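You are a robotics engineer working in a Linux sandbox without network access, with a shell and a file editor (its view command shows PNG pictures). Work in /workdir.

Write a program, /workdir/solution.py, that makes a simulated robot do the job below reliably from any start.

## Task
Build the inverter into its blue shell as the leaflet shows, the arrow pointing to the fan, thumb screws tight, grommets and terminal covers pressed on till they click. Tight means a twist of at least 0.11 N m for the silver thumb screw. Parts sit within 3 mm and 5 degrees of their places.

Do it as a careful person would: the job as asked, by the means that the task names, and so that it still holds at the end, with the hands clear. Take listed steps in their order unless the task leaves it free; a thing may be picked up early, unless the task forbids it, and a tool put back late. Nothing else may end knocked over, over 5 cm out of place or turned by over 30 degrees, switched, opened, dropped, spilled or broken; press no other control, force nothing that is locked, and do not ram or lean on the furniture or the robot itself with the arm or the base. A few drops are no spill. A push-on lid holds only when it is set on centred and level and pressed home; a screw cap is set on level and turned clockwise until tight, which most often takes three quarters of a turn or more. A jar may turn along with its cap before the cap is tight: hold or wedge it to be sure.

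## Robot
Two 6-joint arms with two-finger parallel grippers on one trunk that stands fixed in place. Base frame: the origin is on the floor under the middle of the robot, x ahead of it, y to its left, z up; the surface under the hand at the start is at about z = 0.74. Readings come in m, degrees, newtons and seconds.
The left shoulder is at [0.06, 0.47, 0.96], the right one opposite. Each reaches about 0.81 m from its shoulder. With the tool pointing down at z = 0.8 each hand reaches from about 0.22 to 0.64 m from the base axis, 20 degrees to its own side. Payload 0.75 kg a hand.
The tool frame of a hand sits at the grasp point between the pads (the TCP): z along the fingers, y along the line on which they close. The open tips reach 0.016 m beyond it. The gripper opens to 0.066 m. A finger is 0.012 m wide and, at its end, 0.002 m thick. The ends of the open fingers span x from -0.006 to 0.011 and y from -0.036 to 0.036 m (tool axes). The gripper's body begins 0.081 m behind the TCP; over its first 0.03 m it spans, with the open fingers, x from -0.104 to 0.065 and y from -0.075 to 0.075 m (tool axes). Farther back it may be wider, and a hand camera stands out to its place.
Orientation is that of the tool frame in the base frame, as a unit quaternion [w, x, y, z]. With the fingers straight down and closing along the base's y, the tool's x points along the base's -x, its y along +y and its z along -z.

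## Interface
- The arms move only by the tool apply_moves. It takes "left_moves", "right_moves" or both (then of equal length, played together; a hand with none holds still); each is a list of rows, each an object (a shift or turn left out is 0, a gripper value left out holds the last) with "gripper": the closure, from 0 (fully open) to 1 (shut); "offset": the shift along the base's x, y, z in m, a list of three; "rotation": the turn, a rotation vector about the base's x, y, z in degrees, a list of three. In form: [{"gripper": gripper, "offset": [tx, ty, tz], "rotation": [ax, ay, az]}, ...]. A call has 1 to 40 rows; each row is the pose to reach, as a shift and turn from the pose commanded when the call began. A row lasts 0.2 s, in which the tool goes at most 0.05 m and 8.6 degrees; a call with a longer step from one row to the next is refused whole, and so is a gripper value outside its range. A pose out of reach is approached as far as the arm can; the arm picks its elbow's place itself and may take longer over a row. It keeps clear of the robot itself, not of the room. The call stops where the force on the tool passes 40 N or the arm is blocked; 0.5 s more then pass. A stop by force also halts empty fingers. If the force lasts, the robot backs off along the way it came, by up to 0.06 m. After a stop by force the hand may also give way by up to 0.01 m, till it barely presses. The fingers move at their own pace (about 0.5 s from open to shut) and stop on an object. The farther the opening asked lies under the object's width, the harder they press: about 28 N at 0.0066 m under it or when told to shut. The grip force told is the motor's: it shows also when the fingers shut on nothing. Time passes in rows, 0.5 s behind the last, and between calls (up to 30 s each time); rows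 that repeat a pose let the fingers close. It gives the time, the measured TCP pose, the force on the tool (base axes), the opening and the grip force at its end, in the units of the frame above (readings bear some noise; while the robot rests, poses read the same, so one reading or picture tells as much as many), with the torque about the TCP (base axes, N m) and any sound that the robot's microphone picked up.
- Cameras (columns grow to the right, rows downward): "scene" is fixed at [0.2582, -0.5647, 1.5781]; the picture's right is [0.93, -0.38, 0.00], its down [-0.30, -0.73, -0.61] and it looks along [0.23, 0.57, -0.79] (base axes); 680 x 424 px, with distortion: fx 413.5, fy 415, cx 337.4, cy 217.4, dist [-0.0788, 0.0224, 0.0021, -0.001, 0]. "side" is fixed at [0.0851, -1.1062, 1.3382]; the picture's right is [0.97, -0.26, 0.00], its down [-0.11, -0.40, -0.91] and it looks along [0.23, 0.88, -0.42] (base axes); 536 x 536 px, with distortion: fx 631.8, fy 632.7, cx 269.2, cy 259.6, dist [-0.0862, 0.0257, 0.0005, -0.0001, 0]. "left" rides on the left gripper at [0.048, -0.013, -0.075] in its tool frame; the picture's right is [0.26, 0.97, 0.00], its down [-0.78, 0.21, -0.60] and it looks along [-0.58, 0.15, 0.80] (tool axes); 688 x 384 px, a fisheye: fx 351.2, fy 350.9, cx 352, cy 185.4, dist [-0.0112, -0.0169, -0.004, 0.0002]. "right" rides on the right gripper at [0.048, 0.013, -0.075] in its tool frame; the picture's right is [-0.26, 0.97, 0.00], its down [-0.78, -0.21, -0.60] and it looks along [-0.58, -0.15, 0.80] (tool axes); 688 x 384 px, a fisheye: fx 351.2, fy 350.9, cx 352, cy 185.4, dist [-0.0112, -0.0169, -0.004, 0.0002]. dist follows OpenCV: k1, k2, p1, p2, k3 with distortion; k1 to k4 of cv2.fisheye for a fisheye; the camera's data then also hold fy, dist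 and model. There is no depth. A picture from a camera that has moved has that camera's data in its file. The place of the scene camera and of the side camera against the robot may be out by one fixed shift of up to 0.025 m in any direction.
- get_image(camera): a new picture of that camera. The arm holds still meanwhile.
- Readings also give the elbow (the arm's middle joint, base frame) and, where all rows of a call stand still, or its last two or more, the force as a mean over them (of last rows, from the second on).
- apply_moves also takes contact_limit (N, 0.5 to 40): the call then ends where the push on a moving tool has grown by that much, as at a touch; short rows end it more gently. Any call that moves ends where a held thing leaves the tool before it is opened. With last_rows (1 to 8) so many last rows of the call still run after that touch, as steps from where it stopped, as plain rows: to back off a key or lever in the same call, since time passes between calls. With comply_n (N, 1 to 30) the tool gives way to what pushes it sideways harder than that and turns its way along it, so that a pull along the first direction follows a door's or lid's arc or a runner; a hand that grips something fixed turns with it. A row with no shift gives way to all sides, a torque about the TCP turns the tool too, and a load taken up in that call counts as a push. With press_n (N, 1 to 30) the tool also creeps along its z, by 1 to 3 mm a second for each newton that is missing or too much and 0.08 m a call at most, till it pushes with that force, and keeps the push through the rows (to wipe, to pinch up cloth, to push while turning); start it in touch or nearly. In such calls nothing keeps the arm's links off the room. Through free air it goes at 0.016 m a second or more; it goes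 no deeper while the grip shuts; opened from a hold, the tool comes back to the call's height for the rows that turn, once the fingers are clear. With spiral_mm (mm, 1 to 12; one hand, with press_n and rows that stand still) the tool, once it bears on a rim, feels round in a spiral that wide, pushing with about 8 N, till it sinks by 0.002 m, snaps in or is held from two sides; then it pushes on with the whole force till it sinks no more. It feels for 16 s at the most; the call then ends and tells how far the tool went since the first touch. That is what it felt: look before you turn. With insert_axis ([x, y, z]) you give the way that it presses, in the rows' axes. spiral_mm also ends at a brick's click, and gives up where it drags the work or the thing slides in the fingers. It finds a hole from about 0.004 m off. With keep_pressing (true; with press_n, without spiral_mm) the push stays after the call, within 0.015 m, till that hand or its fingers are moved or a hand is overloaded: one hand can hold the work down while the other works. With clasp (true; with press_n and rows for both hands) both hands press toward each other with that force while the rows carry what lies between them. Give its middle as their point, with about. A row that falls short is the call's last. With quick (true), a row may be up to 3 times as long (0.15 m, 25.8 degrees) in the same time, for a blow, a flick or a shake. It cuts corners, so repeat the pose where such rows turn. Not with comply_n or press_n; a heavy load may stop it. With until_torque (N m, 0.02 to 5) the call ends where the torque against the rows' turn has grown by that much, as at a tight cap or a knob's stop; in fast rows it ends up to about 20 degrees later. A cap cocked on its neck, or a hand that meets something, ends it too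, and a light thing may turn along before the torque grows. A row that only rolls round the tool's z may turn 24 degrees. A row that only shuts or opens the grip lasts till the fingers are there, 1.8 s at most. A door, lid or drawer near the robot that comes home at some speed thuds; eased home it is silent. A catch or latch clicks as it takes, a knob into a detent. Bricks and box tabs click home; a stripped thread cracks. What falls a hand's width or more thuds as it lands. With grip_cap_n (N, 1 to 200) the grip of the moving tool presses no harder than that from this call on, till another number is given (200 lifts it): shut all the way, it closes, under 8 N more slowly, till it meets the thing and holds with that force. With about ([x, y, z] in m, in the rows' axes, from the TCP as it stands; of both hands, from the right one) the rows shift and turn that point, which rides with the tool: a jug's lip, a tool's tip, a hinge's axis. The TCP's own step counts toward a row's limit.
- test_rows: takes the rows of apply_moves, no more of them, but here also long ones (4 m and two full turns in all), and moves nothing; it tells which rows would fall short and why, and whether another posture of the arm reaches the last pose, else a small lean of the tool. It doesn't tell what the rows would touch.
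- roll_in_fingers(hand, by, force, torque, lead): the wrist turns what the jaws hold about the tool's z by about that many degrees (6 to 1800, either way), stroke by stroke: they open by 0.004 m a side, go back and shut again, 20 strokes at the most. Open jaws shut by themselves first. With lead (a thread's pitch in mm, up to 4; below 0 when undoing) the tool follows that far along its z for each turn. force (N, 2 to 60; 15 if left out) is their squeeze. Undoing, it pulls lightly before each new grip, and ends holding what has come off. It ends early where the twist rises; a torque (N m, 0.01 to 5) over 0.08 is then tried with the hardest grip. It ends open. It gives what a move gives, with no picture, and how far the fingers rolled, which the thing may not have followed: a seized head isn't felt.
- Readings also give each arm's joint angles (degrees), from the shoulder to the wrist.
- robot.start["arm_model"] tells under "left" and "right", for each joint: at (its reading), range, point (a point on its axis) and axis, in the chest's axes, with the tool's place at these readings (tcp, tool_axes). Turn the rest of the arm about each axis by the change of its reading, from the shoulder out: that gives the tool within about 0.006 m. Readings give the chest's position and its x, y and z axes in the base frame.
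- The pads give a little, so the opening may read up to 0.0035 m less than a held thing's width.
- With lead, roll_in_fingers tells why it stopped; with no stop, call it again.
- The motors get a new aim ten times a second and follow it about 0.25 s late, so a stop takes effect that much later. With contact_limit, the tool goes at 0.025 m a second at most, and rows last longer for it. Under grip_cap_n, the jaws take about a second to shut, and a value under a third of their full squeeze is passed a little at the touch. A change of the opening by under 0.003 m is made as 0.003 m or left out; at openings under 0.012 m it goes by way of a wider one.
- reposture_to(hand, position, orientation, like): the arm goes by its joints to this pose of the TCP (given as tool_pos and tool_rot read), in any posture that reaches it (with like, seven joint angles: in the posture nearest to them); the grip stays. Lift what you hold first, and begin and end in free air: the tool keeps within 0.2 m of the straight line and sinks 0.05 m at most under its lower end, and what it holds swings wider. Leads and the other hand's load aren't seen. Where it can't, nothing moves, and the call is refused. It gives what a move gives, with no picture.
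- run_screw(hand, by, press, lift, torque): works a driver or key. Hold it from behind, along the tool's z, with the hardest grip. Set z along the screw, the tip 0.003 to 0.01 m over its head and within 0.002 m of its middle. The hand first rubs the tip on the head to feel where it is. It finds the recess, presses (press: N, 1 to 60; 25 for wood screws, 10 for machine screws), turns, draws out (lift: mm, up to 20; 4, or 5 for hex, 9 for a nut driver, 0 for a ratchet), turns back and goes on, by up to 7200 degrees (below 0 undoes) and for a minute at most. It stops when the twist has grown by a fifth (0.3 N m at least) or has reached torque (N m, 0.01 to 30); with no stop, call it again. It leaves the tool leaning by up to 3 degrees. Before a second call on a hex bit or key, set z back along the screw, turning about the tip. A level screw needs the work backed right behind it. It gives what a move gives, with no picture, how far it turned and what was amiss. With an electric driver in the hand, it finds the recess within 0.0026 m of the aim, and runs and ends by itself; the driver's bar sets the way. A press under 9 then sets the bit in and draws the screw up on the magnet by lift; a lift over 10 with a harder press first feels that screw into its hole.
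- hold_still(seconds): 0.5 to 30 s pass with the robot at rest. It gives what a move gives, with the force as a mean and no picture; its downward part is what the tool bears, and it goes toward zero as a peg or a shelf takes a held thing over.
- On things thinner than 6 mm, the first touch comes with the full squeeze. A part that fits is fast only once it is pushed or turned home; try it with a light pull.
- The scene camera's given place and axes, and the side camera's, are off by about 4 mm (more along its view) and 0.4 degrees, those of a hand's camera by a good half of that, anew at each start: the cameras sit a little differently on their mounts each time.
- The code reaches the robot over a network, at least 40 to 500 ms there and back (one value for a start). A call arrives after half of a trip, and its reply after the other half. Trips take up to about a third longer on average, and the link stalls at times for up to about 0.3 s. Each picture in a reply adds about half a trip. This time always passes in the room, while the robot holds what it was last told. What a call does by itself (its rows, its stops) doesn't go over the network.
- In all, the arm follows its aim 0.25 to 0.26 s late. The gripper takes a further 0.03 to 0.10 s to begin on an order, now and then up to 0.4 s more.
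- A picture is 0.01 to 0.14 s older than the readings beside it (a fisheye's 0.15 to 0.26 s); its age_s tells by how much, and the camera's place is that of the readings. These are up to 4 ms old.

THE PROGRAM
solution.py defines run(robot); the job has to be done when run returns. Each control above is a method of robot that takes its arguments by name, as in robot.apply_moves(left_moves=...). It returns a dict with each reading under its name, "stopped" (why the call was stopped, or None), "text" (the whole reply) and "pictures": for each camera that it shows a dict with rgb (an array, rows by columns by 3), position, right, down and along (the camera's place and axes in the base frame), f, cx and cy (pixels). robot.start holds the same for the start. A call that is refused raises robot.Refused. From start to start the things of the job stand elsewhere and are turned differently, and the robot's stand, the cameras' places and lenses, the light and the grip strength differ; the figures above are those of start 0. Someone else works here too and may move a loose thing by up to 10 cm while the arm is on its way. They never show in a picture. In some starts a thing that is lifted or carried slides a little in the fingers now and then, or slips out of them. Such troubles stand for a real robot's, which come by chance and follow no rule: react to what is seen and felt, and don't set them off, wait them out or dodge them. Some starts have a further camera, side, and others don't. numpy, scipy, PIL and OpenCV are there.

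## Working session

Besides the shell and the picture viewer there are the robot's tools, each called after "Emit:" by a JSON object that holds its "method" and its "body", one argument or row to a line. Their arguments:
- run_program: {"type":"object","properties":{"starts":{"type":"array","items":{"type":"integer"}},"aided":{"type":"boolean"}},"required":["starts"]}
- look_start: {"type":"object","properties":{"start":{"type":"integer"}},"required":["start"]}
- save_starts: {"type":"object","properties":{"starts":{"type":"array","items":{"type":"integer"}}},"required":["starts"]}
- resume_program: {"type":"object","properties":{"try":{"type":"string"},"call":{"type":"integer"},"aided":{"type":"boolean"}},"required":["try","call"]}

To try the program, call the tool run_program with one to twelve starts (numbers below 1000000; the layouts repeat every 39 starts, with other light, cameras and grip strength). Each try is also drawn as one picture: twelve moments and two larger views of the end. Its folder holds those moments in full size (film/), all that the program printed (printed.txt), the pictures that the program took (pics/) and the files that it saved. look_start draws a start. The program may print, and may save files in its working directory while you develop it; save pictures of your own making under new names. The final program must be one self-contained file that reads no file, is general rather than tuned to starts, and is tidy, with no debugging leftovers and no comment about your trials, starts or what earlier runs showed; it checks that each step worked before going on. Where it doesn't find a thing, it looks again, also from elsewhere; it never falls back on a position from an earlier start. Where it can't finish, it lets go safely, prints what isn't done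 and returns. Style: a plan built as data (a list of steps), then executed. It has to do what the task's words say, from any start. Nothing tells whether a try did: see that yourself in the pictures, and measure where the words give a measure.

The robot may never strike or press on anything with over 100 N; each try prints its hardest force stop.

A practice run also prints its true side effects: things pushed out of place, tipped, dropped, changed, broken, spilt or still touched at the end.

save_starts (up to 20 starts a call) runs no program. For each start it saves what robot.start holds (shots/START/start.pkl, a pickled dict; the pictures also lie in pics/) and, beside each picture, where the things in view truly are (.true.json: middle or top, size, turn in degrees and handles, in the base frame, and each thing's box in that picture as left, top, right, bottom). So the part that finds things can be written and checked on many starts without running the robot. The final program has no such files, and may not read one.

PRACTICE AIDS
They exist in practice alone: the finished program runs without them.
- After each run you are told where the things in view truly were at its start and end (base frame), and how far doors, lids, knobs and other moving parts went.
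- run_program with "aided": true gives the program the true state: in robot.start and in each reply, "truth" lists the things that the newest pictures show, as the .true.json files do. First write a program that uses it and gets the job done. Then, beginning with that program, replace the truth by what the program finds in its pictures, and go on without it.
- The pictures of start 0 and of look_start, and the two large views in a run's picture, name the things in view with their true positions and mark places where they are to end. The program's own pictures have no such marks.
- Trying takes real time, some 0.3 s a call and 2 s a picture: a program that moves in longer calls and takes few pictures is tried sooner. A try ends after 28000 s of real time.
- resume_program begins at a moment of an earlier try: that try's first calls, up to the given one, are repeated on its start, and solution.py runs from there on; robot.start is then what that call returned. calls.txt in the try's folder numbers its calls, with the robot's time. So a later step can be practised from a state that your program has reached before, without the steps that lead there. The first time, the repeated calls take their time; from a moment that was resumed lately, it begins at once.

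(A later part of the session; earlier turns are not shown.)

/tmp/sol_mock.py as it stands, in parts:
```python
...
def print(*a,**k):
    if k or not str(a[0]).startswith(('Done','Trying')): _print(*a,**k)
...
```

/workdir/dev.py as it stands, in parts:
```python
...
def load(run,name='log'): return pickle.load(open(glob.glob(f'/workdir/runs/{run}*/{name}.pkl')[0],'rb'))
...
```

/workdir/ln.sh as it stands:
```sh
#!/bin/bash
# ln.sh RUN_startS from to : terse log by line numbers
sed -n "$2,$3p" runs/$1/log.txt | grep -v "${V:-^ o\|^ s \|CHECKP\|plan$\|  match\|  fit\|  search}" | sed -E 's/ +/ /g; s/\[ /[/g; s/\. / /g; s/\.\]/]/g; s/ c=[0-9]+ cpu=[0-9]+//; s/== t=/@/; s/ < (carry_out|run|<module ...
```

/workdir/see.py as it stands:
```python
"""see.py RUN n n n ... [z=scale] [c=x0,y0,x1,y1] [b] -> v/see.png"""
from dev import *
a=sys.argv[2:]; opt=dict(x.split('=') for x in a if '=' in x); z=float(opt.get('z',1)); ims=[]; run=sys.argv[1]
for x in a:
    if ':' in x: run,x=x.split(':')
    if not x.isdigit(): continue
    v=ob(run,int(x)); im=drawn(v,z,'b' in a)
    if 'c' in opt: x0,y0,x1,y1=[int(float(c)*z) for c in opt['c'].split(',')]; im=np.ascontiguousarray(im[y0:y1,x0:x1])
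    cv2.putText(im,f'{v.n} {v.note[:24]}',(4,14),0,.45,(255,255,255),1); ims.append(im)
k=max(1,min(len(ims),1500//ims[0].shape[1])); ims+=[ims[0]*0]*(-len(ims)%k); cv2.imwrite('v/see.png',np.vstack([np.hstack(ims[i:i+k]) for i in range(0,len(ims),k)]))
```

```bash
cd /workdir && cat src/j_find.py; cat st2.py ck.py | head -70
```

```text
# ---------------------------------------------------------------- finding things in pictures

Match = namedtuple("Match", "score gain T rest level")  # level: how high over the bench the thing's support is
TELLING = ("yellow", "red", "copper", "brass")
BENCH_WIDTH = 1025  # mm; another table stands at its right


def by_height(scenery):
    """The corners of each solid of some scenery, the lowest first."""
    return sorted((apply(T, solid.corners) for shape, T in scenery for solid in shape.solids), key=lambda corners: corners[:, 2].max())


class Chart:
    """A grid on a level of the base frame, onto which pictures are laid as if seen from above.

    `ground` is how high over the bench the support of what is looked for lies.
    """

    def __init__(self, centre, half, step, ground=0.0):
        self.step, self.level, self.ground = step, centre[2], ground
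        x, y = (c + step * np.arange(-round(h / step), round(h / step) + 1) for c, h in zip(centre, np.ones(2) * half))
        self.points = np.stack([*np.meshgrid(x, y, indexing="ij"), np.full((len(x), len(y)), centre[2])], -1).astype(np.float32)

    def cells(self, points):
        return (points[..., :2] - self.points[0, 0, :2]) / self.step

    def lay(self, view, hidden=(), rim=3 * MM):
        """Where the grid falls in a picture, and what each cell is worth: less from afar, nothing where a `hidden` shape covers or shades it."""
        eye, uv, tops = view.T[:3, 3], view.project(self.points), np.full(self.points.shape[:2], -1, np.float32)
        height = eye[2] - self.level
        for corners in by_height(hidden):
            rays = np.vstack([corners, corners * (1, 1, 0) + TABLE * Z]) - eye
            self.fill(tops, eye - rays * height / np.minimum(rays[:, 2:], -0.03), corners[:, 2].max() - TABLE)
        free = cv2.dilate(tops, np.ones((2 * round(rim / self.step) + 1,) * 2)) < self.ground - MM
        return uv, np.float32(view.sample(view.clear, uv) * free * (height ** 2 / ((self.points - eye) ** 2).sum(axis=-1)) ** 2)

    def fill(self, image, points, value):
        cv2.fillConvexPoly(image, cv2.convexHull(self.cells(points)[:, ::-1].round().astype(np.int32)), value)

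    def drape(self, scenery):
        """Raise the grid by the height of the scenery, where that is broad enough to bear a part."""
        heights, broad = np.zeros(self.points.shape[:2], np.float32), np.ones((1 + 2 * round(4 * MM / self.step),) * 2)
        for corners in by_height(scenery):
            self.fill(heights, corners, corners[:, 2].max() - TABLE)
        self.ground = cv2.morphologyEx(cv2.morphologyEx(heights, cv2.MORPH_CLOSE, broad), cv2.MORPH_OPEN, broad)
        self.points[..., 2] += self.ground

    def blur(self, image, width):
        return cv2.GaussianBlur(image, (0, 0), width / self.step)

    def share(self, views, paint, hidden=()):
        """How much of each cell has a paint, over all pictures."""
        total = weight = np.float32(0)
        for view in views:
            uv, worth = self.lay(view, hidden)
            if worth.max() > 0.05:
                total, weight = total + worth * view.sample(view.shows(paint), uv) / 255, weight + worth
        return total / (weight + 0.05) + np.zeros(self.points.shape[:2], np.float32)

    def peaks(self, image, apart, count):
        """The places of the highest values."""
        image, found = image.copy(), []
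        for _ in range(count):
            i, j = np.unravel_index(image.argmax(), image.shape)
            if image[i, j] > 0.05:
                found.append(self.points[i, j].astype(float))
                cv2.circle(image, (int(j), int(i)), round(apart / self.step), 0, -1)
        return found


def evidence(view, paint, uv):
    """For (1) or against (-1) a paint at some pixels. Bare bench speaks against it most."""
    like, bench = (view.sample(view.shows(p), uv) / np.float32(255) for p in (paint, "bench"))
    return like - (1 - like) * (0.25 + 0.75 * bench)


def match(views, shape, rests, at, hidden=(), level=0.0):
    """The resting pose near a point in which a shape best explains the best few pictures, or None."""
    step = float(np.clip(shape.radius / 18, 0.8 * MM, 5 * MM))
    margin = round((0.45 * shape.radius + 4 * MM) / step)
    chart = Chart(at, 1.25 * shape.radius + margin * step, step, level)
    inner = (slice(margin, -margin),) * 2
    laid = [(view, *chart.lay(view, hidden, 0)) for view in views if norm(view.T[:3, 3] - at) < 0.45]
    laid = [(view.T[:3, 3], worth, {p: worth * evidence(view, p, uv) for p in set(shape.paints) - {"", "any"}})
            for view, uv, worth in sorted(laid, key=lambda one: -one[2][inner].sum())[:3]]
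    points, best = chart.points[inner], None
    for rest in rests if laid else ():
        for T in spins(np.eye(4), rest.turns):
            T = shift(at[0], at[1], TABLE + level) @ T @ rest.T
            T[:2, 3] += at[:2] - apply(T, shape.middle)[:2]
            gain, most = 0, 0
            for eye, worth, votes in laid:
                solid = shape.cast(apply(inv(T), eye), unit(points.reshape(-1, 3) - eye) @ T[:3, :3])[1]
                paints = shape.paints[solid].reshape(points.shape[:2])
                stencils = {p: np.float32(paints == p) * (3 if p in TELLING and p != shape.paints[0] else 1) for p in votes}
                own = sum(cv2.matchTemplate(votes[p], stencils[p], cv2.TM_CCORR) for p in votes)
                gain = gain + (own + 3 * cv2.dilate(own, np.ones((2 * round(1.6 * MM / step) + 1,) * 2))) / 4
                most = most + cv2.matchTemplate(worth + np.float32(0.05), sum(stencils.values()), cv2.TM_CCORR)
            i, j = np.unravel_index(gain.argmax(), gain.shape)
            if best is None or gain[i, j] * step ** 2 > best.gain:
                best = Match(gain[i, j] / most[i, j], gain[i, j] * step ** 2, shift((i - margin) * step, (j - margin) * step) @ T, rest, level)
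    return best


def without_lines(image, length):
    """An image less the straight streaks in it that are at least so many cells long."""
    streaks, half = 0, length // 2
    for angle in np.radians(np.arange(0, 180, 12)):
        end = np.round(half * np.array([np.cos(angle), np.sin(angle)])).astype(int)
        line = cv2.line(np.zeros((2 * half + 1,) * 2, np.uint8), (half - end).tolist(), (half + end).tolist(), 1)
        streaks = np.maximum(streaks, cv2.morphologyEx(image, cv2.MORPH_OPEN, line))
    return image - streaks


def search(views, kind, centre, half, hidden=(), count=1, supports=()):
    """The best matches for a kind of thing within an area, on the bench or else on top of `supports`; the best first."""
    size, height, found = kind.shape.radius, TABLE + apply(kind.rests[0].T, kind.shape.middle)[2], []
    chart = Chart(np.r_[centre[:2], height], half, np.clip(size / 8, 1.5 * MM, 6 * MM))
    chart.drape(supports)
    share = chart.blur(chart.share(views, kind.shape.paints[0], hidden) * (chart.ground > 0 if supports else 1), size / 8)
    if kind.small:
        share = without_lines(share, round(3.5 * size / chart.step))
    share = chart.blur(cv2.morphologyEx(share, cv2.MORPH_OPEN, np.ones((1 + round(7 * MM / chart.step),) * 2)), size / 3)
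    crowded = kind in (FAN, OUTLET)
    spots = chart.peaks(share, (0.5 if crowded else 1.2) * size, count + 1 + 3 * (crowded or size < 0.04))
    matches = [match(views, kind.shape, kind.rests, spot, hidden, round(spot[2] - height, 4)) for spot in spots]
    for one in sorted(filter(None, matches), key=lambda m: -m.gain * max(m.score, 0)):
        if all(norm((one.T - other.T)[:2, 3]) > 0.9 * size for other in found):
            found.append(one)
    return found


def largest_patch(mask):
    count, labels, stats, _ = cv2.connectedComponentsWithStats(np.uint8(mask))
    return labels == 1 + stats[1:, cv2.CC_STAT_AREA].argmax() if count > 1 else None


def find_bounds(views):
    """Where the bench ends, as a flat shape of what lies round it, and where the leaflet stands; each with its pose."""
    chart = Chart((0.52, 0, TABLE), (0.38, 0.75), 4 * MM)
    top = largest_patch(cv2.morphologyEx(np.uint8(chart.share(views, "bench") > 0.5), cv2.MORPH_OPEN, np.ones((4, 4))))
    if top is None:
        raise Trouble("the bench is not to be seen")
    x, y = (np.where(top, chart.points[..., k], np.nan) / MM for k in (0, 1))
    near = np.percentile(np.nanmin(x[:, top.any(axis=0)], axis=0), 25)
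    rows = y[top.any(axis=1)][3:90]
    left = np.median(np.nanmax(rows, axis=1))
    right = max(np.percentile(np.nanmin(rows, axis=1), 8), left - BENCH_WIDTH)
    bounds = [(Shape([box(*sides, (-1, 0), "any") for sides in (
        ((0, near), (-900, 900)), ((0, 1000), (-900, right)), ((0, 1000), (left, 900)))], 20.0), shift(z=TABLE))]
    paper = (chart.share(views, "paper", bounds) > 0.4) & (chart.points[..., 0] > near * MM + 0.3)
    paper = largest_patch(cv2.morphologyEx(np.uint8(paper), cv2.MORPH_CLOSE, np.ones((5, 5))))
    if paper is not None and paper.sum() > 100:
        corners = cv2.approxPolyDP(cv2.convexHull(chart.points[paper][:, :2].copy()), 0.012, True)[:, 0]
        sides = [(a, b) for a, b in zip(corners, np.roll(corners, -1, axis=0)) if abs(wrap(heading(b - a) + 90)) < 30]
        for a, b in sorted(sides, key=lambda side: -norm(side[1] - side[0]))[:1]:
            bounds.append((leaflet(), flat(*(a + b) / 2, heading(b - a) + 90)))
    return bounds
"""cell + views as they were at an observation: cell,views=at_obs('044_start62',[320,321])"""
from ck import *
def at_obs(run,ns):
    V=[ob(run,n) for n in ns]; cks=sorted(glob.glob(f'/workdir/runs/{run}/ck*.pkl'))
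    f=[c for c in cks if pickle.load(open(c,'rb'))['time']<=V[-1].time][-1]; cell=load_ck(run,int(f[-8:-4]))
    for t,(n,T) in zip(cell.things,V[-1].things):
        if T[2,3]<0: t.lose()
        elif t.parent is None: t.T=T
        else: t.T=inv(t.parent.pose)@T
    for v in V:
        a=cell.arms[v.side=='right']; v.arm=a; v.fingers=fingers(round(v.gap*2)/2); v.frame=Frame(cell.belief,None,v.T,doubt(1.5,.5))
    return cell,V
"""offline restore of a run's checkpoint: cell=load_ck('040_start21',1624)"""
from dry import *
import dev,dry
_src=open('/workdir/exp/hook.py').read(); _a=_src.index('def _names'); _b=_src.index('def checkpoint'); _c=_src.index('def restore'); _d=_src.index("@around(None,'stand_case')")
COUNT=[0]; CALLS={}
exec(_src[_a:_b]+_src[_c:_d])
def load_ck(run,n):
    s=int(run.split('start')[1])%39
    class R: start=start_of(s)
    cell=Cell(R); d=pickle.load(open(f'/workdir/runs/{run}/ck{n:04d}.pkl','rb')); restore(cell,d); dry.CELL=cell
    return cell
def remaining(cell): return [st for st in PLAN if free_seats(cell,st)]
def go(cell,steps=None):
    LOG.clear(); PICS.clear(); snap(cell,'start'); st=Stances(cell); steps=steps or remaining(cell); t0=time.time()
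    try:
        while steps:
            step=steps[0]; stand_case(cell,st,steps)
            try: leg=fetch(cell,step)
            except NoWay:
                LOG.append('NOWAY'); st.barred.append((step,cell.one(LOWER).pose))
                if len(st.barred)>4: raise
                continue
            T=leg.site.host.pose@leg.place; q=leg.arm.joints_for(T@leg.grasp.T)
            LOG.append(f"{step.kind.name[:3] if not step.kind is SCREW else 'scr'}{leg.arm.side[0].upper()}{slant(leg.grasp) or ''}:{eff(leg,leg.pick):.1f},{eff(leg,T):.1f}(sh{q[1]:.0f} el{q[2]:.0f})")
            th=leg.thing; th.put(leg.site.host,leg.place,doubt(1,1)); th.rest=None; th.seat=leg.site.seat
            if not free_seats(cell,step): steps.pop(0)
    except Trouble as e: LOG.append('TROUBLE '+str(e))
    print(f'{time.time()-t0:.0f}s',' '.join(LOG),flush=True)
    snap(cell,'end'); P=PICS[:11]+PICS[11:][-1:]; P+=[P[0]*0]*(-len(P)%4); cv2.imwrite('v/ck.png',np.vstack([np.hstack(P[i:i+4]) for i in range(0,len(P),4)]))
if __name__=='__main__':
    for a in sys.argv[1:]:
        r,n=a.split(':'); print(a,end=' '); go(load_ck(r if '_' in r else '040_start'+r,int(n)))
```

```bash
cd /workdir && V='^ o\|^ s \|CHECKP\|  search' W=170 ./ln.sh 048_start133 150 452 | grep -v "^ -> gro. lost\|entered\|sunk\|heard\|inhand\|inspect\|rub \|touch" | head -70
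```

```text
 shut 13.0 [0.2 0.4 0.3 0 -0.3 0 ] gro1[576 -397 749] y0 t0 true[578 -400 749] y3 t0
@332 bring gro1 to seat [344.2 -98 753 ] q [52 38.5 91.1 1.4 49.8 -130 ]
 press 25 4/6:5.4 9/11:4.6 12/15:4.1 14/16:3.3 4/5:3.4 -3/7:3.8 False
 result gro1 True [0.2 -0.3 4.2 1.1 0.4 0 ] TO[1 0 4.8] y4 t2
@380 poke gro1
 press 60 4/4:4.6 10/11:4.5 14/17:3.4 14/14:2.4 18/19:1.7 9/9:1.7 -1/7:2.2 True
@410 plan
@410 take low[405 -28 770] y-89 t0 right tilt 0 w 3 q [56.3 54 59.3 1.3 66.5 144.4]
 shut 3.4 [-0.7 0 -0.3 -0.2 -0.1 0.2] low[405 -28 770] y-89 t0 true[410 -30 769] y-90 t0
@430 bring low to bench [390 -20 740] q [46.3 56 55.4 5.2 70.2 -31.3]
 result low True [0 -0.8 0.3 0 0 -0.2] true[396 -23 769] y74 t0
@448 take gro0[519 93 749] y0 t1 left tilt -15 w 15 q [37.5 54.8 59.9 10 51.1 -43.7]
 shut 12.9 [0 0 1.1 -0.1 -0.2 0 ] gro0[519 93 749] y15 t0 true[525 90 749] y57 t0
@472 bring gro0 to bench [400 400 752.7] q [4.5 23.6 122.9 24.1 32.4 -106.5]
 result gro0 True [-1.8 1.5 -0.4 0.2 -0.1 0 ] true[406 399 749] y43 t0
@488 take gro0[398 401 748] y0 t0 left tilt 0 w 15 q [13.1 23.5 121.7 -1.4 32.2 -76.6]
 shut 12.9 [0.8 0.5 -0.2 -0.2 -0.3 0.2] gro0[398 402 749] y0 t0 true[406 399 749] y43 t0
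@504 bring gro0 to seat [350.1 63.1 753.2] q [55.3 44.4 79.5 -1.1 53.6 40.1]
 press 25 7/7:5.6 14/14:5.5 14/14:5.0 19/21:4.7 5/6:4.9 -2/10:5.4 False
 result gro0 True [0.7 0.5 5.1 -0.9 -1.2 0 ] TO[-1.1 0.9 6.8] y44 t3
@558 poke gro0
 press 60 7/8:5.9 13/16:5.2 12/12:3.6 20/20:2.5 21/22:1.8 26/26:0.5 13/16:0.7 -1/6:1.0 True
@592 plan
 TROUBLE ('there is no way to bring the grommet',) @ fetch
 located low[390 -19 770] y73 t0 -> low[390 -19 770] y73 t0 true[395 -21 769] y73 t0
@603 plan
@603 take low[390 -19 770] y73 t0 right tilt 0 w 3 q [57.5 53 61.3 1.2 65.5 -16.9]
 shut 3.4 [0.2 0.6 -0.3 0.1 -0.1 0 ] low[390 -19 770] y73 t0 true[395 -21 769] y73 t0
@622 bring low to bench [370 0 740] q [61.3 50.8 65.8 -3 62 -28 ]
 result low True [0.8 0.1 0.1 -0.1 0 -0.4] true[375 -1 769] y89 t0
 TROUBLE ('there is no way to bring the grommet',) @ fetch
 located low[370 1 770] y90 t0 -> low[370 1 770] y90 t0 true[375 -1 769] y89 t0
@650 plan
@650 take low[370 1 770] y90 t0 left tilt -15 w 3 q [58.7 44.1 80.8 10.8 40.3 -39.9]
 shut 3.2 [0.9 0 0.8 0 0.1 -0.3] low[370 1 770] y90 t0 true[375 -1 769] y89 t0
@674 bring low to bench [430 0 740] q [50.4 49.9 68.8 13.7 52.1 -78.2]
 result low True [0.3 -1.3 0.2 0 0 -0.1] true[436 -3 769] y60 t0
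 TROUBLE ('there is no way to bring the grommet',) @ fetch
 located low[431 0 770] y60 t0 -> low[431 0 770] y60 t0 true[436 -3 769] y60 t0
@701 seek gro3
 match grommet 0.64
 fit [] [0.17]
 match grommet 0.66
 fit [] [0.16]
 match grommet 0.83
 fit [] [0.15]
 match grommet 0.84
 fit [] [0.11]
 match grommet 0.82
 fit [] [0.23]
 match grommet 0.82
 fit [] [0.09]
 match grommet 0.4
 fit [] [0.0]
 sought gro3 lost true[198 -155 749] y80 t0
 TROUBLE ('the grommet is nowhere to be seen',) @ find_lost
 located low[431 0 770] y60 t0 -> low[431 0 770] y60 t0 true[436 -3 769] y60 t0
@975 seek gro3
 match grommet 0.86
 fit [0.85] []
 -> gro3[194 -155 748] y0 t0 true[198 -155 749] y80 t0
 sought gro3[194 -155 748] y0 t0 true[198 -155 749] y80 t0
@995 plan
@995 take low[431 0 770] y60 t0 left tilt 15 w 3 q [49 51.6 66.1 15.7 55.8 100.3]
 shut 3.5 [-0.6 0 -0.5 0.4 0.2 -0.5] low[431 0 770] y60 t0 true[436 -3 769] y60 t0
@1018 bring low to bench [410 60 740] q [58.6 56.3 56.5 -17.1 62.2 -115.1]
 result low True [-0.7 -0.7 0 -0.1 0.1 0.4] true[416 58 769] y-180 t0
 TROUBLE ('there is no way to bring the grommet',) @ fetch
 located low[411 61 770] y-180 t0 -> low[410 61 770] y-180 t0 true[416 58 769] y-180 t0
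@1054 plan
```

```bash
cd /workdir && V='CHECKP\|  search' W=170 ./ln.sh 048_start125 600 676 | cut -c1-150
```

```text
 s n=1 left=0.63 [0.4 -0.5 0.4 -0.4 0.3 0.2]
 head [-0.1 0.1 1.2] TO[0.1 0 2.6] y-6 t0
 wind 280 False got 279 gap 13.4 moved [-0.6 -0.3 -0.7]
 o216 r low:0.86/0.6 strip:0.51/0.7 fan:0.79/1.3 blk:0.91/1.1 scr2:0.72/1.3 | 
 s n=2 left=0.46 [-0.3 -0.1 -0.1 -0.5 0.5 0.2]
 head [0 0.2 0.7] TO[-0.3 -0.8 1.6] y-14 t0
 !! 1791.2 stopped in row 15 (right hand): the torque grew by the amount asked
 TROUBLE ('the right hand was stopped in row 15 (right hand): the torque grew by the amount asked',) @ play < wind < tighten
 wind 280 True got 277 gap 13.2 moved [-0.3 -1.3 -0.7]
 o217 r low:0.64/1.3 rack:0.58/1.0 fan:0.49/1.9 blk:0.83/1.2 scr2:0.85/1.8 | strip:0.18(56) scr1:0.33(30)
 s n=1 left=0.55 [-0.4 -0.3 -0.1 -0.3 -0.3 0.3]
 head [0.2 0.3 0.5] TO[-0.1 0.2 1.6] y-23 t0
 !! 1813.1 fingers rolled: 0.0 | strokes: 2 | stopped: the twist at the wrist rose to the torque asked for
 bears True
@1817 plan
@1817 take scr0[354 -80 747] y-160 t90 right tilt 55 w 14.8 q [64.1 62.6 51.3 -26.1 92.5 141.2]
 o218 r scr0:0.50/1.5 low:1.00/1.9 strip:0.65/1.6 blk:0.90/1.4 | 
 o219 r scr0:0.55/1.4 low:0.96/0.7 strip:0.48/0.7 blk:0.96/0.5 | 
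 s n=1 left=0.63 [0 0.6 -0.2 -0.3 -0.2 0 ]
 TROUBLE ('the fingers did not shut on  as they should',) @ close_in < pick < fetch
 o220 r low:0.97/2.0 rack:0.81/1.6 fan:0.90/1.9 scr2:1.00/1.9 gro0:0.89/1.9 gro1:0.58/2.1 gro2:0.97/1.8 | strip:0.28(171) scr0:0.43(67) gro3:0.51(41)
 located low[437 -16 776] y103 t0 -> low[436 -16 776] y103 t0 true[434 -17 769] y103 t0
@1849 plan
@1849 take scr0[354 -80 747] y19 t90 left tilt 55 w 14.8 q [61.3 49.1 79.8 17.9 16.5 -30.6]
 o221 l scr0:0.60/10.0 low:0.83/1.1 rack:0.71/1.9 blk:0.98/2.4 scr2:0.86/1.5 gro2:0.84/1.6 | strip:0.18(97)
 o222 l scr0:0.64/0.3 low:0.93/0.3 strip:0.48/0.6 rack:0.74/0.3 blk:0.97/0.6 scr2:0.91/0.4 gro2:0.81/0.4 | 
 s n=2 left=0.88 [0.8 -0.9 -0.1 -0.5 -0.2 0.1]
 TROUBLE ('the fingers did not shut on  as they should',) @ close_in < pick < fetch
 o223 r low:0.95/1.4 strip:0.74/1.1 rack:0.82/1.0 fan:0.92/1.3 scr2:0.93/1.4 gro0:0.93/1.4 gro2:0.86/1.3 | gro1:0.50(44) gro3:0.44(43)
 located low[436 -16 776] y103 t0 -> low[436 -16 776] y103 t0 true[434 -17 769] y103 t0
@1889 plan
@1889 take scr0[357 -89 748] y27 t90 right tilt 55 w 14.8 q [64.8 57.8 61.5 -29.4 84.8 138.2]
 o224 r scr0:0.59/3.5 low:0.83/0.6 strip:0.62/0.7 rack:0.70/0.7 blk:0.94/0.2 | 
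 TROUBLE (' lies otherwise than it seemed',) @ close_in < pick < fetch
 o225 r low:0.97/0.8 strip:0.76/0.8 rack:0.79/1.4 fan:0.94/1.0 scr2:0.97/1.0 gro0:0.87/0.7 gro2:0.95/0.7 | scr0:0.43(118) gro1:0.50(44) gro3:0.45(40)
 located low[436 -16 776] y103 t0 -> low[435 -16 776] y103 t0 true[434 -17 769] y103 t0
@1907 plan
@1907 take scr0[360 -89 747] y42 t90 left tilt 55 w 14.8 q [66.9 51.2 75.4 -31 20.5 39.3]
 o226 l scr0:0.62/0.9 low:0.75/0.8 rack:0.72/1.4 blk:0.98/1.4 scr2:0.53/1.1 gro0:0.98/0.9 gro2:0.83/0.9 | strip:0.36(85)
 o227 l scr0:0.64/0.8 low:0.75/0.6 strip:0.54/0.5 blk:0.95/0.8 scr2:0.74/1.0 gro2:0.74/0.7 | 
 TROUBLE (' lies otherwise than it seemed',) @ close_in < pick < fetch
 o228 r low:0.94/0.8 strip:0.76/0.9 rack:0.77/0.7 fan:0.92/0.8 scr2:1.00/0.8 gro0:0.94/0.8 gro2:0.77/0.9 | gro1:0.47(43) gro3:0.42(40)
 located low[435 -16 776] y103 t0 -> low[435 -16 776] y103 t0 true[434 -17 769] y103 t0
@1936 plan
@1936 take scr0[360 -88 748] y65 t90 left tilt 55 w 14.8 q [71.6 55.5 66.2 -44.1 37.4 71.7]
 o229 l scr0:0.54/1.0 low:0.70/1.6 strip:0.53/1.1 scr2:0.54/1.8 gro0:0.93/1.2 gro2:0.76/1.6 | blk:0.08(25) scr1:0.42(36)
 o230 l scr0:0.55/1.2 low:0.61/0.6 strip:0.51/0.2 scr2:0.73/0.6 gro0:0.82/0.3 gro2:0.70/0.5 | 
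 TROUBLE (' lies otherwise than it seemed',) @ close_in < pick < fetch
 o231 r low:0.91/0.7 strip:0.74/0.6 rack:0.80/0.6 fan:0.94/0.7 scr2:1.00/0.7 gro0:0.87/0.6 gro2:0.86/0.6 | gro1:0.45(42) gro3:0.49(37)
 located low[435 -16 776] y103 t0 -> low[435 -16 776] y103 t0 true[434 -17 769] y103 t0
@1964 plan
@1964 take scr0[360 -87 748] y83 t91 right tilt 55 w 14.8 q [67 40.3 99.1 -56 44 117.5]
 o232 r scr0:0.65/1.2 low:0.63/1.0 strip:0.53/1.0 blk:0.84/0.7 scr2:0.49/0.7 gro0:1.00/1.1 gro2:0.75/0.8 | 
 o233 r scr0:0.53/0.2 low:0.61/0.4 strip:0.59/0.2 blk:0.85/0.3 scr2:0.87/0.4 gro0:0.70/0.3 gro2:0.80/0.3 | 
 s n=0 left=0.27 [-0.3 0 -0.2 0 -0.2 -0.3]
 shut 15.4 [-0.5 -0.1 -0.1 0 -0.1 -0.2] scr0[359 -87 748] y82 t90 true[351 -91 747] y-57 t90
 o234 r low:0.65/0.3 strip:0.53/0.3 blk:0.87/0.2 gro0:0.92/0.3 | scr0:0.22(60) scr2:0.37(101)
 inhand 15.4 [0 0.2 0.5 -0.1 0 0 ]
@1986 bring scr0 to seat [447.7 90.6 808.7] q [68 60.9 54.4 -67 47.9 -83.6]
 o235 r low:0.92/1.2 stand:0.96/1.8 scr1:0.96/0.8 | scr0:0.23(60) gro3:0.00(15)
 touch [0 0 4.8] scr0[447 96 819] y-77 t0 true[447 91 840] y151 t154
 o236 r low:0.89/0.8 stand:0.99/0.4 | scr0:0.23(60)
 TROUBLE (' has turned in the fingers',) @ aim < work_in < stand_screw
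FAILED thumb screw enough
@2013 put back scr0 [0 0.2 5.5 -0.2 0 0 ]
```

```bash
cd /workdir && grep -n "scr0" runs/048_start125/log.txt | grep -v "^[0-9]*: o" | cut -c1-220 | head -12; python see.py 048_start125 218 219 222 227 230 233 z=1.1 c=130,30,570,300
```

```text
80:  -> scr0[354. -80. 747.] y-160 t90 true[352. -80. 747.] y-71.0 t90
96:== t=172 c=67 cpu=37 surveyed low[460.  21. 769.] y-90 t0 up[ 327. -259.  761.] y68 t0 liner[473. 296. 759.] y90 t0 board[357. 331. 765.] y99 t0 fan[ 521. -197.  771.] y-178 t4 out[ 522. -269.  770.] y0 t4 rack[ 522. 
617:== t=1817 c=848 cpu=173 take scr0[354. -80. 747.] y-160 t90 right tilt 55 w 14.8 q [ 64.1  62.6  51.3 -26.1  92.5 141.2]
627:== t=1849 c=861 cpu=177 take scr0[354. -80. 747.] y19 t90 left tilt 55 w 14.8 q [ 61.3  49.1  79.8  17.9  16.5 -30.6]
637:== t=1889 c=876 cpu=181 take scr0[357. -89. 748.] y27 t90 right tilt 55 w 14.8 q [ 64.8  57.8  61.5 -29.4  84.8 138.2]
645:== t=1907 c=881 cpu=185 take scr0[360. -89. 747.] y42 t90 left tilt 55 w 14.8 q [ 66.9  51.2  75.4 -31.   20.5  39.3]
654:== t=1936 c=889 cpu=189 take scr0[360. -88. 748.] y65 t90 left tilt 55 w 14.8 q [ 71.6  55.5  66.2 -44.1  37.4  71.7]
663:== t=1964 c=897 cpu=194 take scr0[360. -87. 748.] y83 t91 right tilt 55 w 14.8 q [ 67.   40.3  99.1 -56.   44.  117.5]
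667:  shut 15.4 [-0.5 -0.1 -0.1 -0.  -0.1 -0.2] scr0[359. -87. 748.] y82 t90 true[351. -91. 747.] y-57.0 t90
670:== t=1986 c=906 cpu=196 bring scr0 to seat [447.7  90.6 808.7] q [ 68.   60.9  54.4 -67.   47.9 -83.6]
672:  touch [0.  0.  4.8] scr0[447.  96. 819.] y-77 t0 true[447.  91. 840.] y151.0 t154
676:== t=2013 c=918 cpu=197 put back scr0 [ 0.   0.2  5.5 -0.2  0.   0. ]
```

View /workdir/v/see.png

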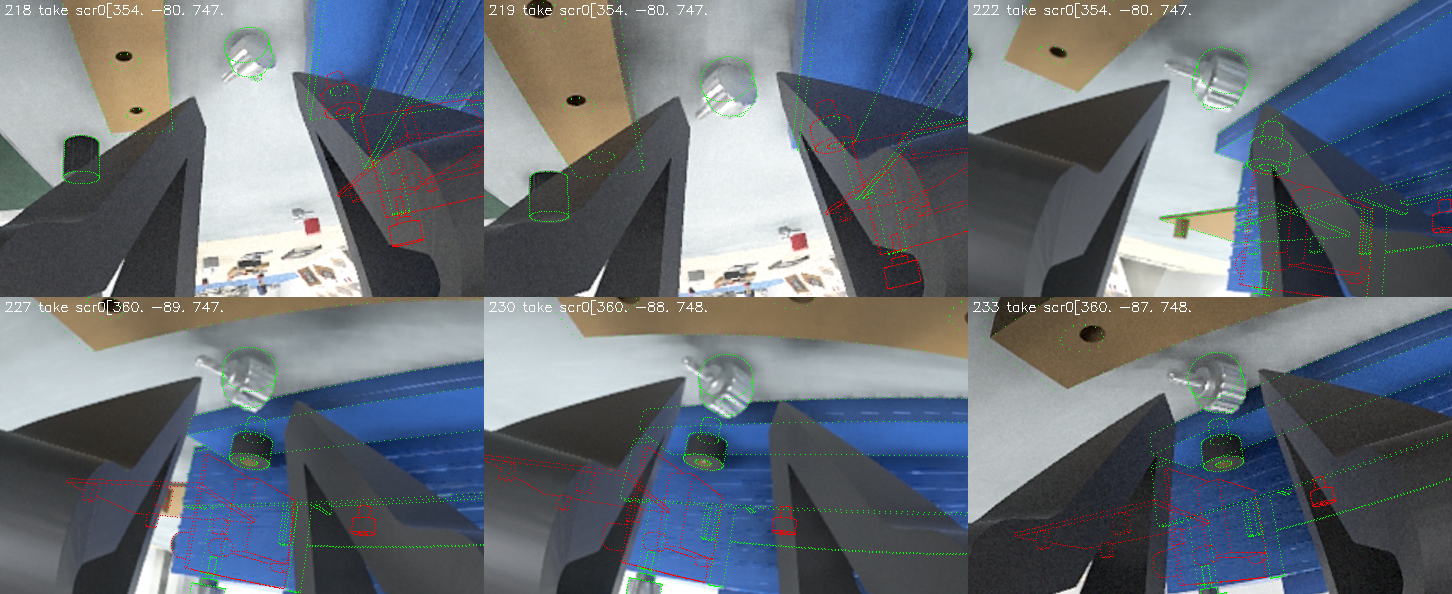

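```bash
cd /workdir && V='CHECKP' W=200 ./ln.sh 048_start125 72 82; grep -n "scr0:" runs/048_start125/log.txt | awk '{for(i=1;i<=NF;i++) if($i ~ /^scr0:/) printf "%s=%s ", $2, substr($i,6)}'; cat src/g_world.py | sed -n 60,170p; sed -n 1,150p src/e_parts.py | grep -n "def screw" -A8
```

```text
 match grommet 0.66
 fit [0.95] []
 -> gro3[344 176 748] y0 t0 true[345 176 749] y-70 t0
 search thumb screw 0.86/413@0.350,-0.073 0.73/331@0.262,0.170 0.70/302@0.557,-0.022 0.70/254@0.444,-0.350 0.49/124@0.358,0.419
@147 inspect thumb screw [353.5 -79.1 747.4] -0.0
 o27 l low:0.96/1.4 strip:0.51/1.8 up:0.85/1.8 rack:0.95/1.5 fan:0.49/1.5 gro1:0.62/1.8 | 
 match thumb screw 0.95
 fit [0.54] []
 -> scr0[354 -80 747] y-160 t90 true[352 -80 747] y-71 t90
@153 inspect thumb screw [263.2 163.6 747.4] -0.0
 o28 l low:0.52/0.6 strip:0.49/0.6 board:0.57/1.1 gro3:0.97/1.0 | 
o34=0.76/0.8 o35=0.67/0.4 o36=0.74/0.1 o37=0.71/0.3 o54=0.91/0.7 o55=0.79/0.3 o126=0.35(139) o127=0.24(123) o128=0.09(54) o131=0.36(140) o132=0.32(111) o133=0.23(57) o135=0.32(140) o140=0.28(47) o141=0.40(53) o142=0.42(65) o143=0.24(49) o164=0.52/0.6 o165=0.41(170) o166=0.31(140) o167=0.20(129) o168=0.00(39) o178=0.17(83) o179=0.38(149) o183=0.30(138) o184=0.28(138) o198=0.33(70) o202=0.34(143) o203=0.31(143) o207=0.31(61) o208=0.34(29) o209=0.23(31) o210=0.31(26) o211=0.13(23) o212=0.36(14) o214=0.55/0.5 o218=0.50/1.5 o219=0.55/1.4 o220=0.43(67) o221=0.60/10.0 o222=0.64/0.3 o224=0.59/3.5 o225=0.43(118) o226=0.62/0.9 o227=0.64/0.8 o229=0.54/1.0 o230=0.55/1.2 o232=0.65/1.2 o233=0.53/0.2 o234=0.22(60) o235=0.23(60) o236=0.23(60) o237=0.18(60) o238=0.23(60) o239=0.33(60) o245=0.67/1.2 o246=0.73/0.2 o249=0.89/0.3 o250=0.88/0.3 o256=0.57/1.2 o259=0.51/0.1 o260=0.61/0.3 o261=0.42(36) o262=0.32(19)         A[self.slot] = self.slope(parent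)
        self.belief.P = A @ self.belief.P @ A.T
        self.T = inv(parent.pose) @ self.pose if parent else self.pose
        self.parent = parent


class Joints(Frame):
    """The tool's pose by the joints' readings `q`, each of which is off by an unknown `offset`."""

    def __init__(self, belief, chain, q):
        super().__init__(belief, None, None, np.diag(np.array([1.0, 0.5, 0.7, 2.5, 1.2, 2.5]) ** 2))
        self.chain, self.q, self.offset = chain, q, np.zeros(6)

    @property
    def pose(self):
        return self.chain.forward(self.q + self.offset)

    def slope(self, against=None):
        H = np.zeros((6, len(self.belief.P)))
        H[:, self.slot] = adjoint(pose(R=self.pose[:3, :3].T)) @ self.chain.jacobian(self.q + self.offset)
        return H

    def correct(self, step):
        self.offset = self.offset + step


class Thing(Frame):
    """`rest` tells how a thing lies while it is loose, `seat` where in the case it has been built in.

    `berth` is where it was last let go; `haunts` are places where it was; `misses` counts the vain tries to take it.
    """

    def __init__(self, belief, kind):
        super().__init__(belief, None, shift(z=-1), doubt(0, 0))
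        self.kind, self.shape, self.name = kind, kind.shape, kind.name
        self.rest = self.seat = self.berth = None
        self.haunts, self.facing = [], np.zeros(3)
        self.watched, self.misses = True, 0

    @property
    def lost(self):
        return self.rest is None and self.parent is None

    @property
    def middle(self):
        return apply(self.pose, self.shape.middle)

    def leeway(self, mm, degrees):
        """A covariance in the thing's own axes from spreads along and about the base's axes."""
        spread = carried(pose(R=self.pose[:3, :3].T), doubt(mm, degrees))
        if self.kind.small:
            spread[5], spread[:, 5] = 0, 0
        return spread

    def play(self):
        """How far a touch may have shifted the thing."""
        if self.parent:
            return doubt([0.5, 0.5, 1.5], [2, 2, 0]) if self.kind.small else doubt([1.5, 1.5, 0.7], [1.2, 0.7, 1])
        return self.leeway([6, 6, self.rest.rise / 2], [self.rest.lean / 2, self.rest.lean / 2, 10 if self.kind.small else 3])

    def lie(self, T, rest, mm, degrees):
        """Take the thing to rest about here, give or take a shift on the bench and a turn about the vertical."""
        self.parent, self.T, self.rest = None, T, rest
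        self.loosen(self.leeway([mm, mm, rest.rise], [rest.lean, rest.lean, degrees]), 0.0)

    def lose(self):
        self.haunts, self.facing, self.rest, self.seat = self.haunts + [self.middle], self.pose[:3, 0], None, None
        self.put(None, shift(z=-1), doubt(0, 0))

    def respin(self, S):
        """Turn the thing's frame by a turn under which it looks the same."""
        P, A = self.belief.P, adjoint(inv(S))
        P[self.slot] = A @ P[self.slot]
        P[:, self.slot] = P[:, self.slot] @ A.T
        self.T = self.T @ S


def measure(view, frame, shape, hidden_by=(), least=0.4, floor=doubt(0.15, 0.12), jolt=None):
    """Fit a shape where its frame is believed to be, and learn from the fit if that is a good one.

    `jolt` is a covariance by which the frame may have moved unnoticed. Returns the fit, and whether it was believed.
    """
    view.T = view.frame.pose
    guess, slope = frame.pose, frame.slope(view.frame)
    spread = slope @ frame.belief.P @ slope.T + floor
    points, depth = shape.corners[::max(1, len(shape.corners) // 24)], 0
    if isinstance(shape, Face):  # a rim's size is not seen well enough to tell how far away it is
        ray = np.r_[unit(apply(inv(guess), view.T[:3, 3]) - shape.middle), 0, 0, 0]
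        depth = np.outer(ray, ray) * 0.005 ** 2
        spread = spread + depth

    def fit_within(spread):
        sway = np.sqrt([np.trace(carried(shift(*-p), spread - depth)[:3, :3]) for p in points])
        pixels = np.median(sway * view.f[0] / np.linalg.norm(apply(guess, points) - view.T[:3, 3], axis=1))
        return fit_shape(view, shape, guess, spread, [r for r in (40, 28, 20, 14, 10) if r < 2.5 * pixels] + [6, 4, 2, 2], hidden_by)

    def surprise(fit):
        change = twist(inv(guess) @ fit.T)
        return change @ np.linalg.solve(spread, change)

    fit = fit_within(spread)
    if jolt is not None and (fit.cover < 0.85 or surprise(fit) > 14):
        other = fit_within(spread + jolt)
        if other.cover > max(least, fit.cover + (-0.03 if surprise(fit) > 14 else 0.08)) and other.seen > 0.7 * fit.seen:
            frame.loosen(jolt)
            fit, spread = other, spread + jolt
    believed = fit.cover >= least and fit.seen >= 12 and surprise(fit) < 30
    if believed:
        frame.belief.learn(slope, spread, twist(inv(guess) @ fit.T), fit.spread)
        view.T = view.frame.pose
    return fit, believed
113:def screw():
114-    return Shape([lathe((0, 0, 0), [(-4.5, 7.4), (4.5, 7.4)], "silver"), lathe((0, 0, 0), [(-7.5, 3.5), (-4.5, 3.5)], "silver", sides=12),
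115-                  lathe((0, 0, 0), [(-17.5, 1.5), (-7.5, 1.5)], "silver", sides=12)], 0.7)
116-
117-
118-def cover(paint):
119-    return Shape([lathe((0, 0, 0), [(-9.5, 9.4), (9.5, 9.4)], paint)], 1.0)
120-
121-
```

```bash
cd /workdir && grep -n "gro3" runs/048_start133/log.txt | grep -v "^[0-9]*: o" | cut -c1-150 | head -8; python - <<'EOF'
import json,glob
for s in (16,):
    for f in glob.glob(f'shots/{s}/pics/*scene.true.json')+glob.glob(f'shots/{s}/*scene*.true.json'):
        d=json.load(open(f)); d=d['things'] if isinstance(d,dict) else d
        print([(t['name'][-7:],t['centre']) for t in d if 'grom' in t['name']])
import numpy as np
P=[]
for s in range(39):
    for f in glob.glob(f'shots/{s}/**/*.true.json',recursive=True):
        d=json.load(open(f)); d=d['things'] if isinstance(d,dict) else d
        P+=[(round(t['centre'][0],3),round(t['centre'][1],3),s,t['name'][-7:]) for t in d if any(k in t['name'] for k in('grom','screw','cover'))]
print(sorted(set(P))[:25])
EOF
ls runs/048_start133/ck*.pkl | head -12 | xargs -n1 basename | tr '\n' ' '; ls runs/048_start133/film | head -3
```

```text
74:  -> gro3[ 194. -155.  748.] y-0 t0 true[ 198. -155.  749.] y80.0 t0
96:== t=168 c=69 cpu=37 surveyed low[405. -28. 770.] y-90 t0 up[ 272. -386.  761.] y109 t0 liner[417. 247. 759.] y90 t0 board[267. 315. 764.] y-127 t0
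287:== t=701 c=353 cpu=102 seek gro3
295:  -> gro3 lost true[ 198. -155.  749.] y80.0 t0
301:  -> gro3 lost true[ 198. -155.  749.] y80.0 t0
330:  -> gro3 lost true[ 198. -155.  749.] y80.0 t0
336:  -> gro3 lost true[ 198. -155.  749.] y80.0 t0
340:  -> gro3 lost true[ 198. -155.  749.] y80.0 t0
[('grommet', [0.529, -0.078, 0.749]), ('grommet', [0.525, 0.09, 0.749]), ('grommet', [0.287, 0.136, 0.749]), ('grommet', [0.198, -0.155, 0.749])]
[(0.198, -0.155, 16, 'grommet'), (0.202, -0.091, 15, 'b screw'), (0.203, 0.047, 7, 'grommet'), (0.209, 0.092, 24, 'grommet'), (0.21, -0.059, 27, 'grommet'), (0.21, 0.047, 9, 'grommet'), (0.215, -0.082, 19, 'grommet'), (0.215, 0.339, 21, 'grommet'), (0.218, 0.037, 27, 'grommet'), (0.219, -0.284, 18, 'b screw'), (0.219, -0.043, 21, 'grommet'), (0.22, 0.19, 7, 'grommet'), (0.222, -0.009, 28, 'b screw'), (0.224, 0.041, 20, 'grommet'), (0.226, 0.386, 21, 'b screw'), (0.229, -0.202, 7, 'b screw'), (0.229, 0.032, 23, 'grommet'), (0.23, -0.097, 9, 'b screw'), (0.232, -0.007, 15, 'grommet'), (0.238, -0.039, 7, 'grommet'), (0.243, 0.244, 8, 'grommet'), (0.244, -0.004, 22, 'b screw'), (0.248, -0.132, 11, 'grommet'), (0.254, -0.233, 18, 'b screw'), (0.255, -0.098, 19, 'b screw')]
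ck0069.pkl ck0121.pkl ck0198.pkl ck0217.pkl ck0300.pkl ck0303.pkl ck0325.pkl ck0328.pkl ck0350.pkl ck0479.pkl ck0501.pkl ck0504.pkl 00_0s.png
01_50s.png
02_185s.png
```

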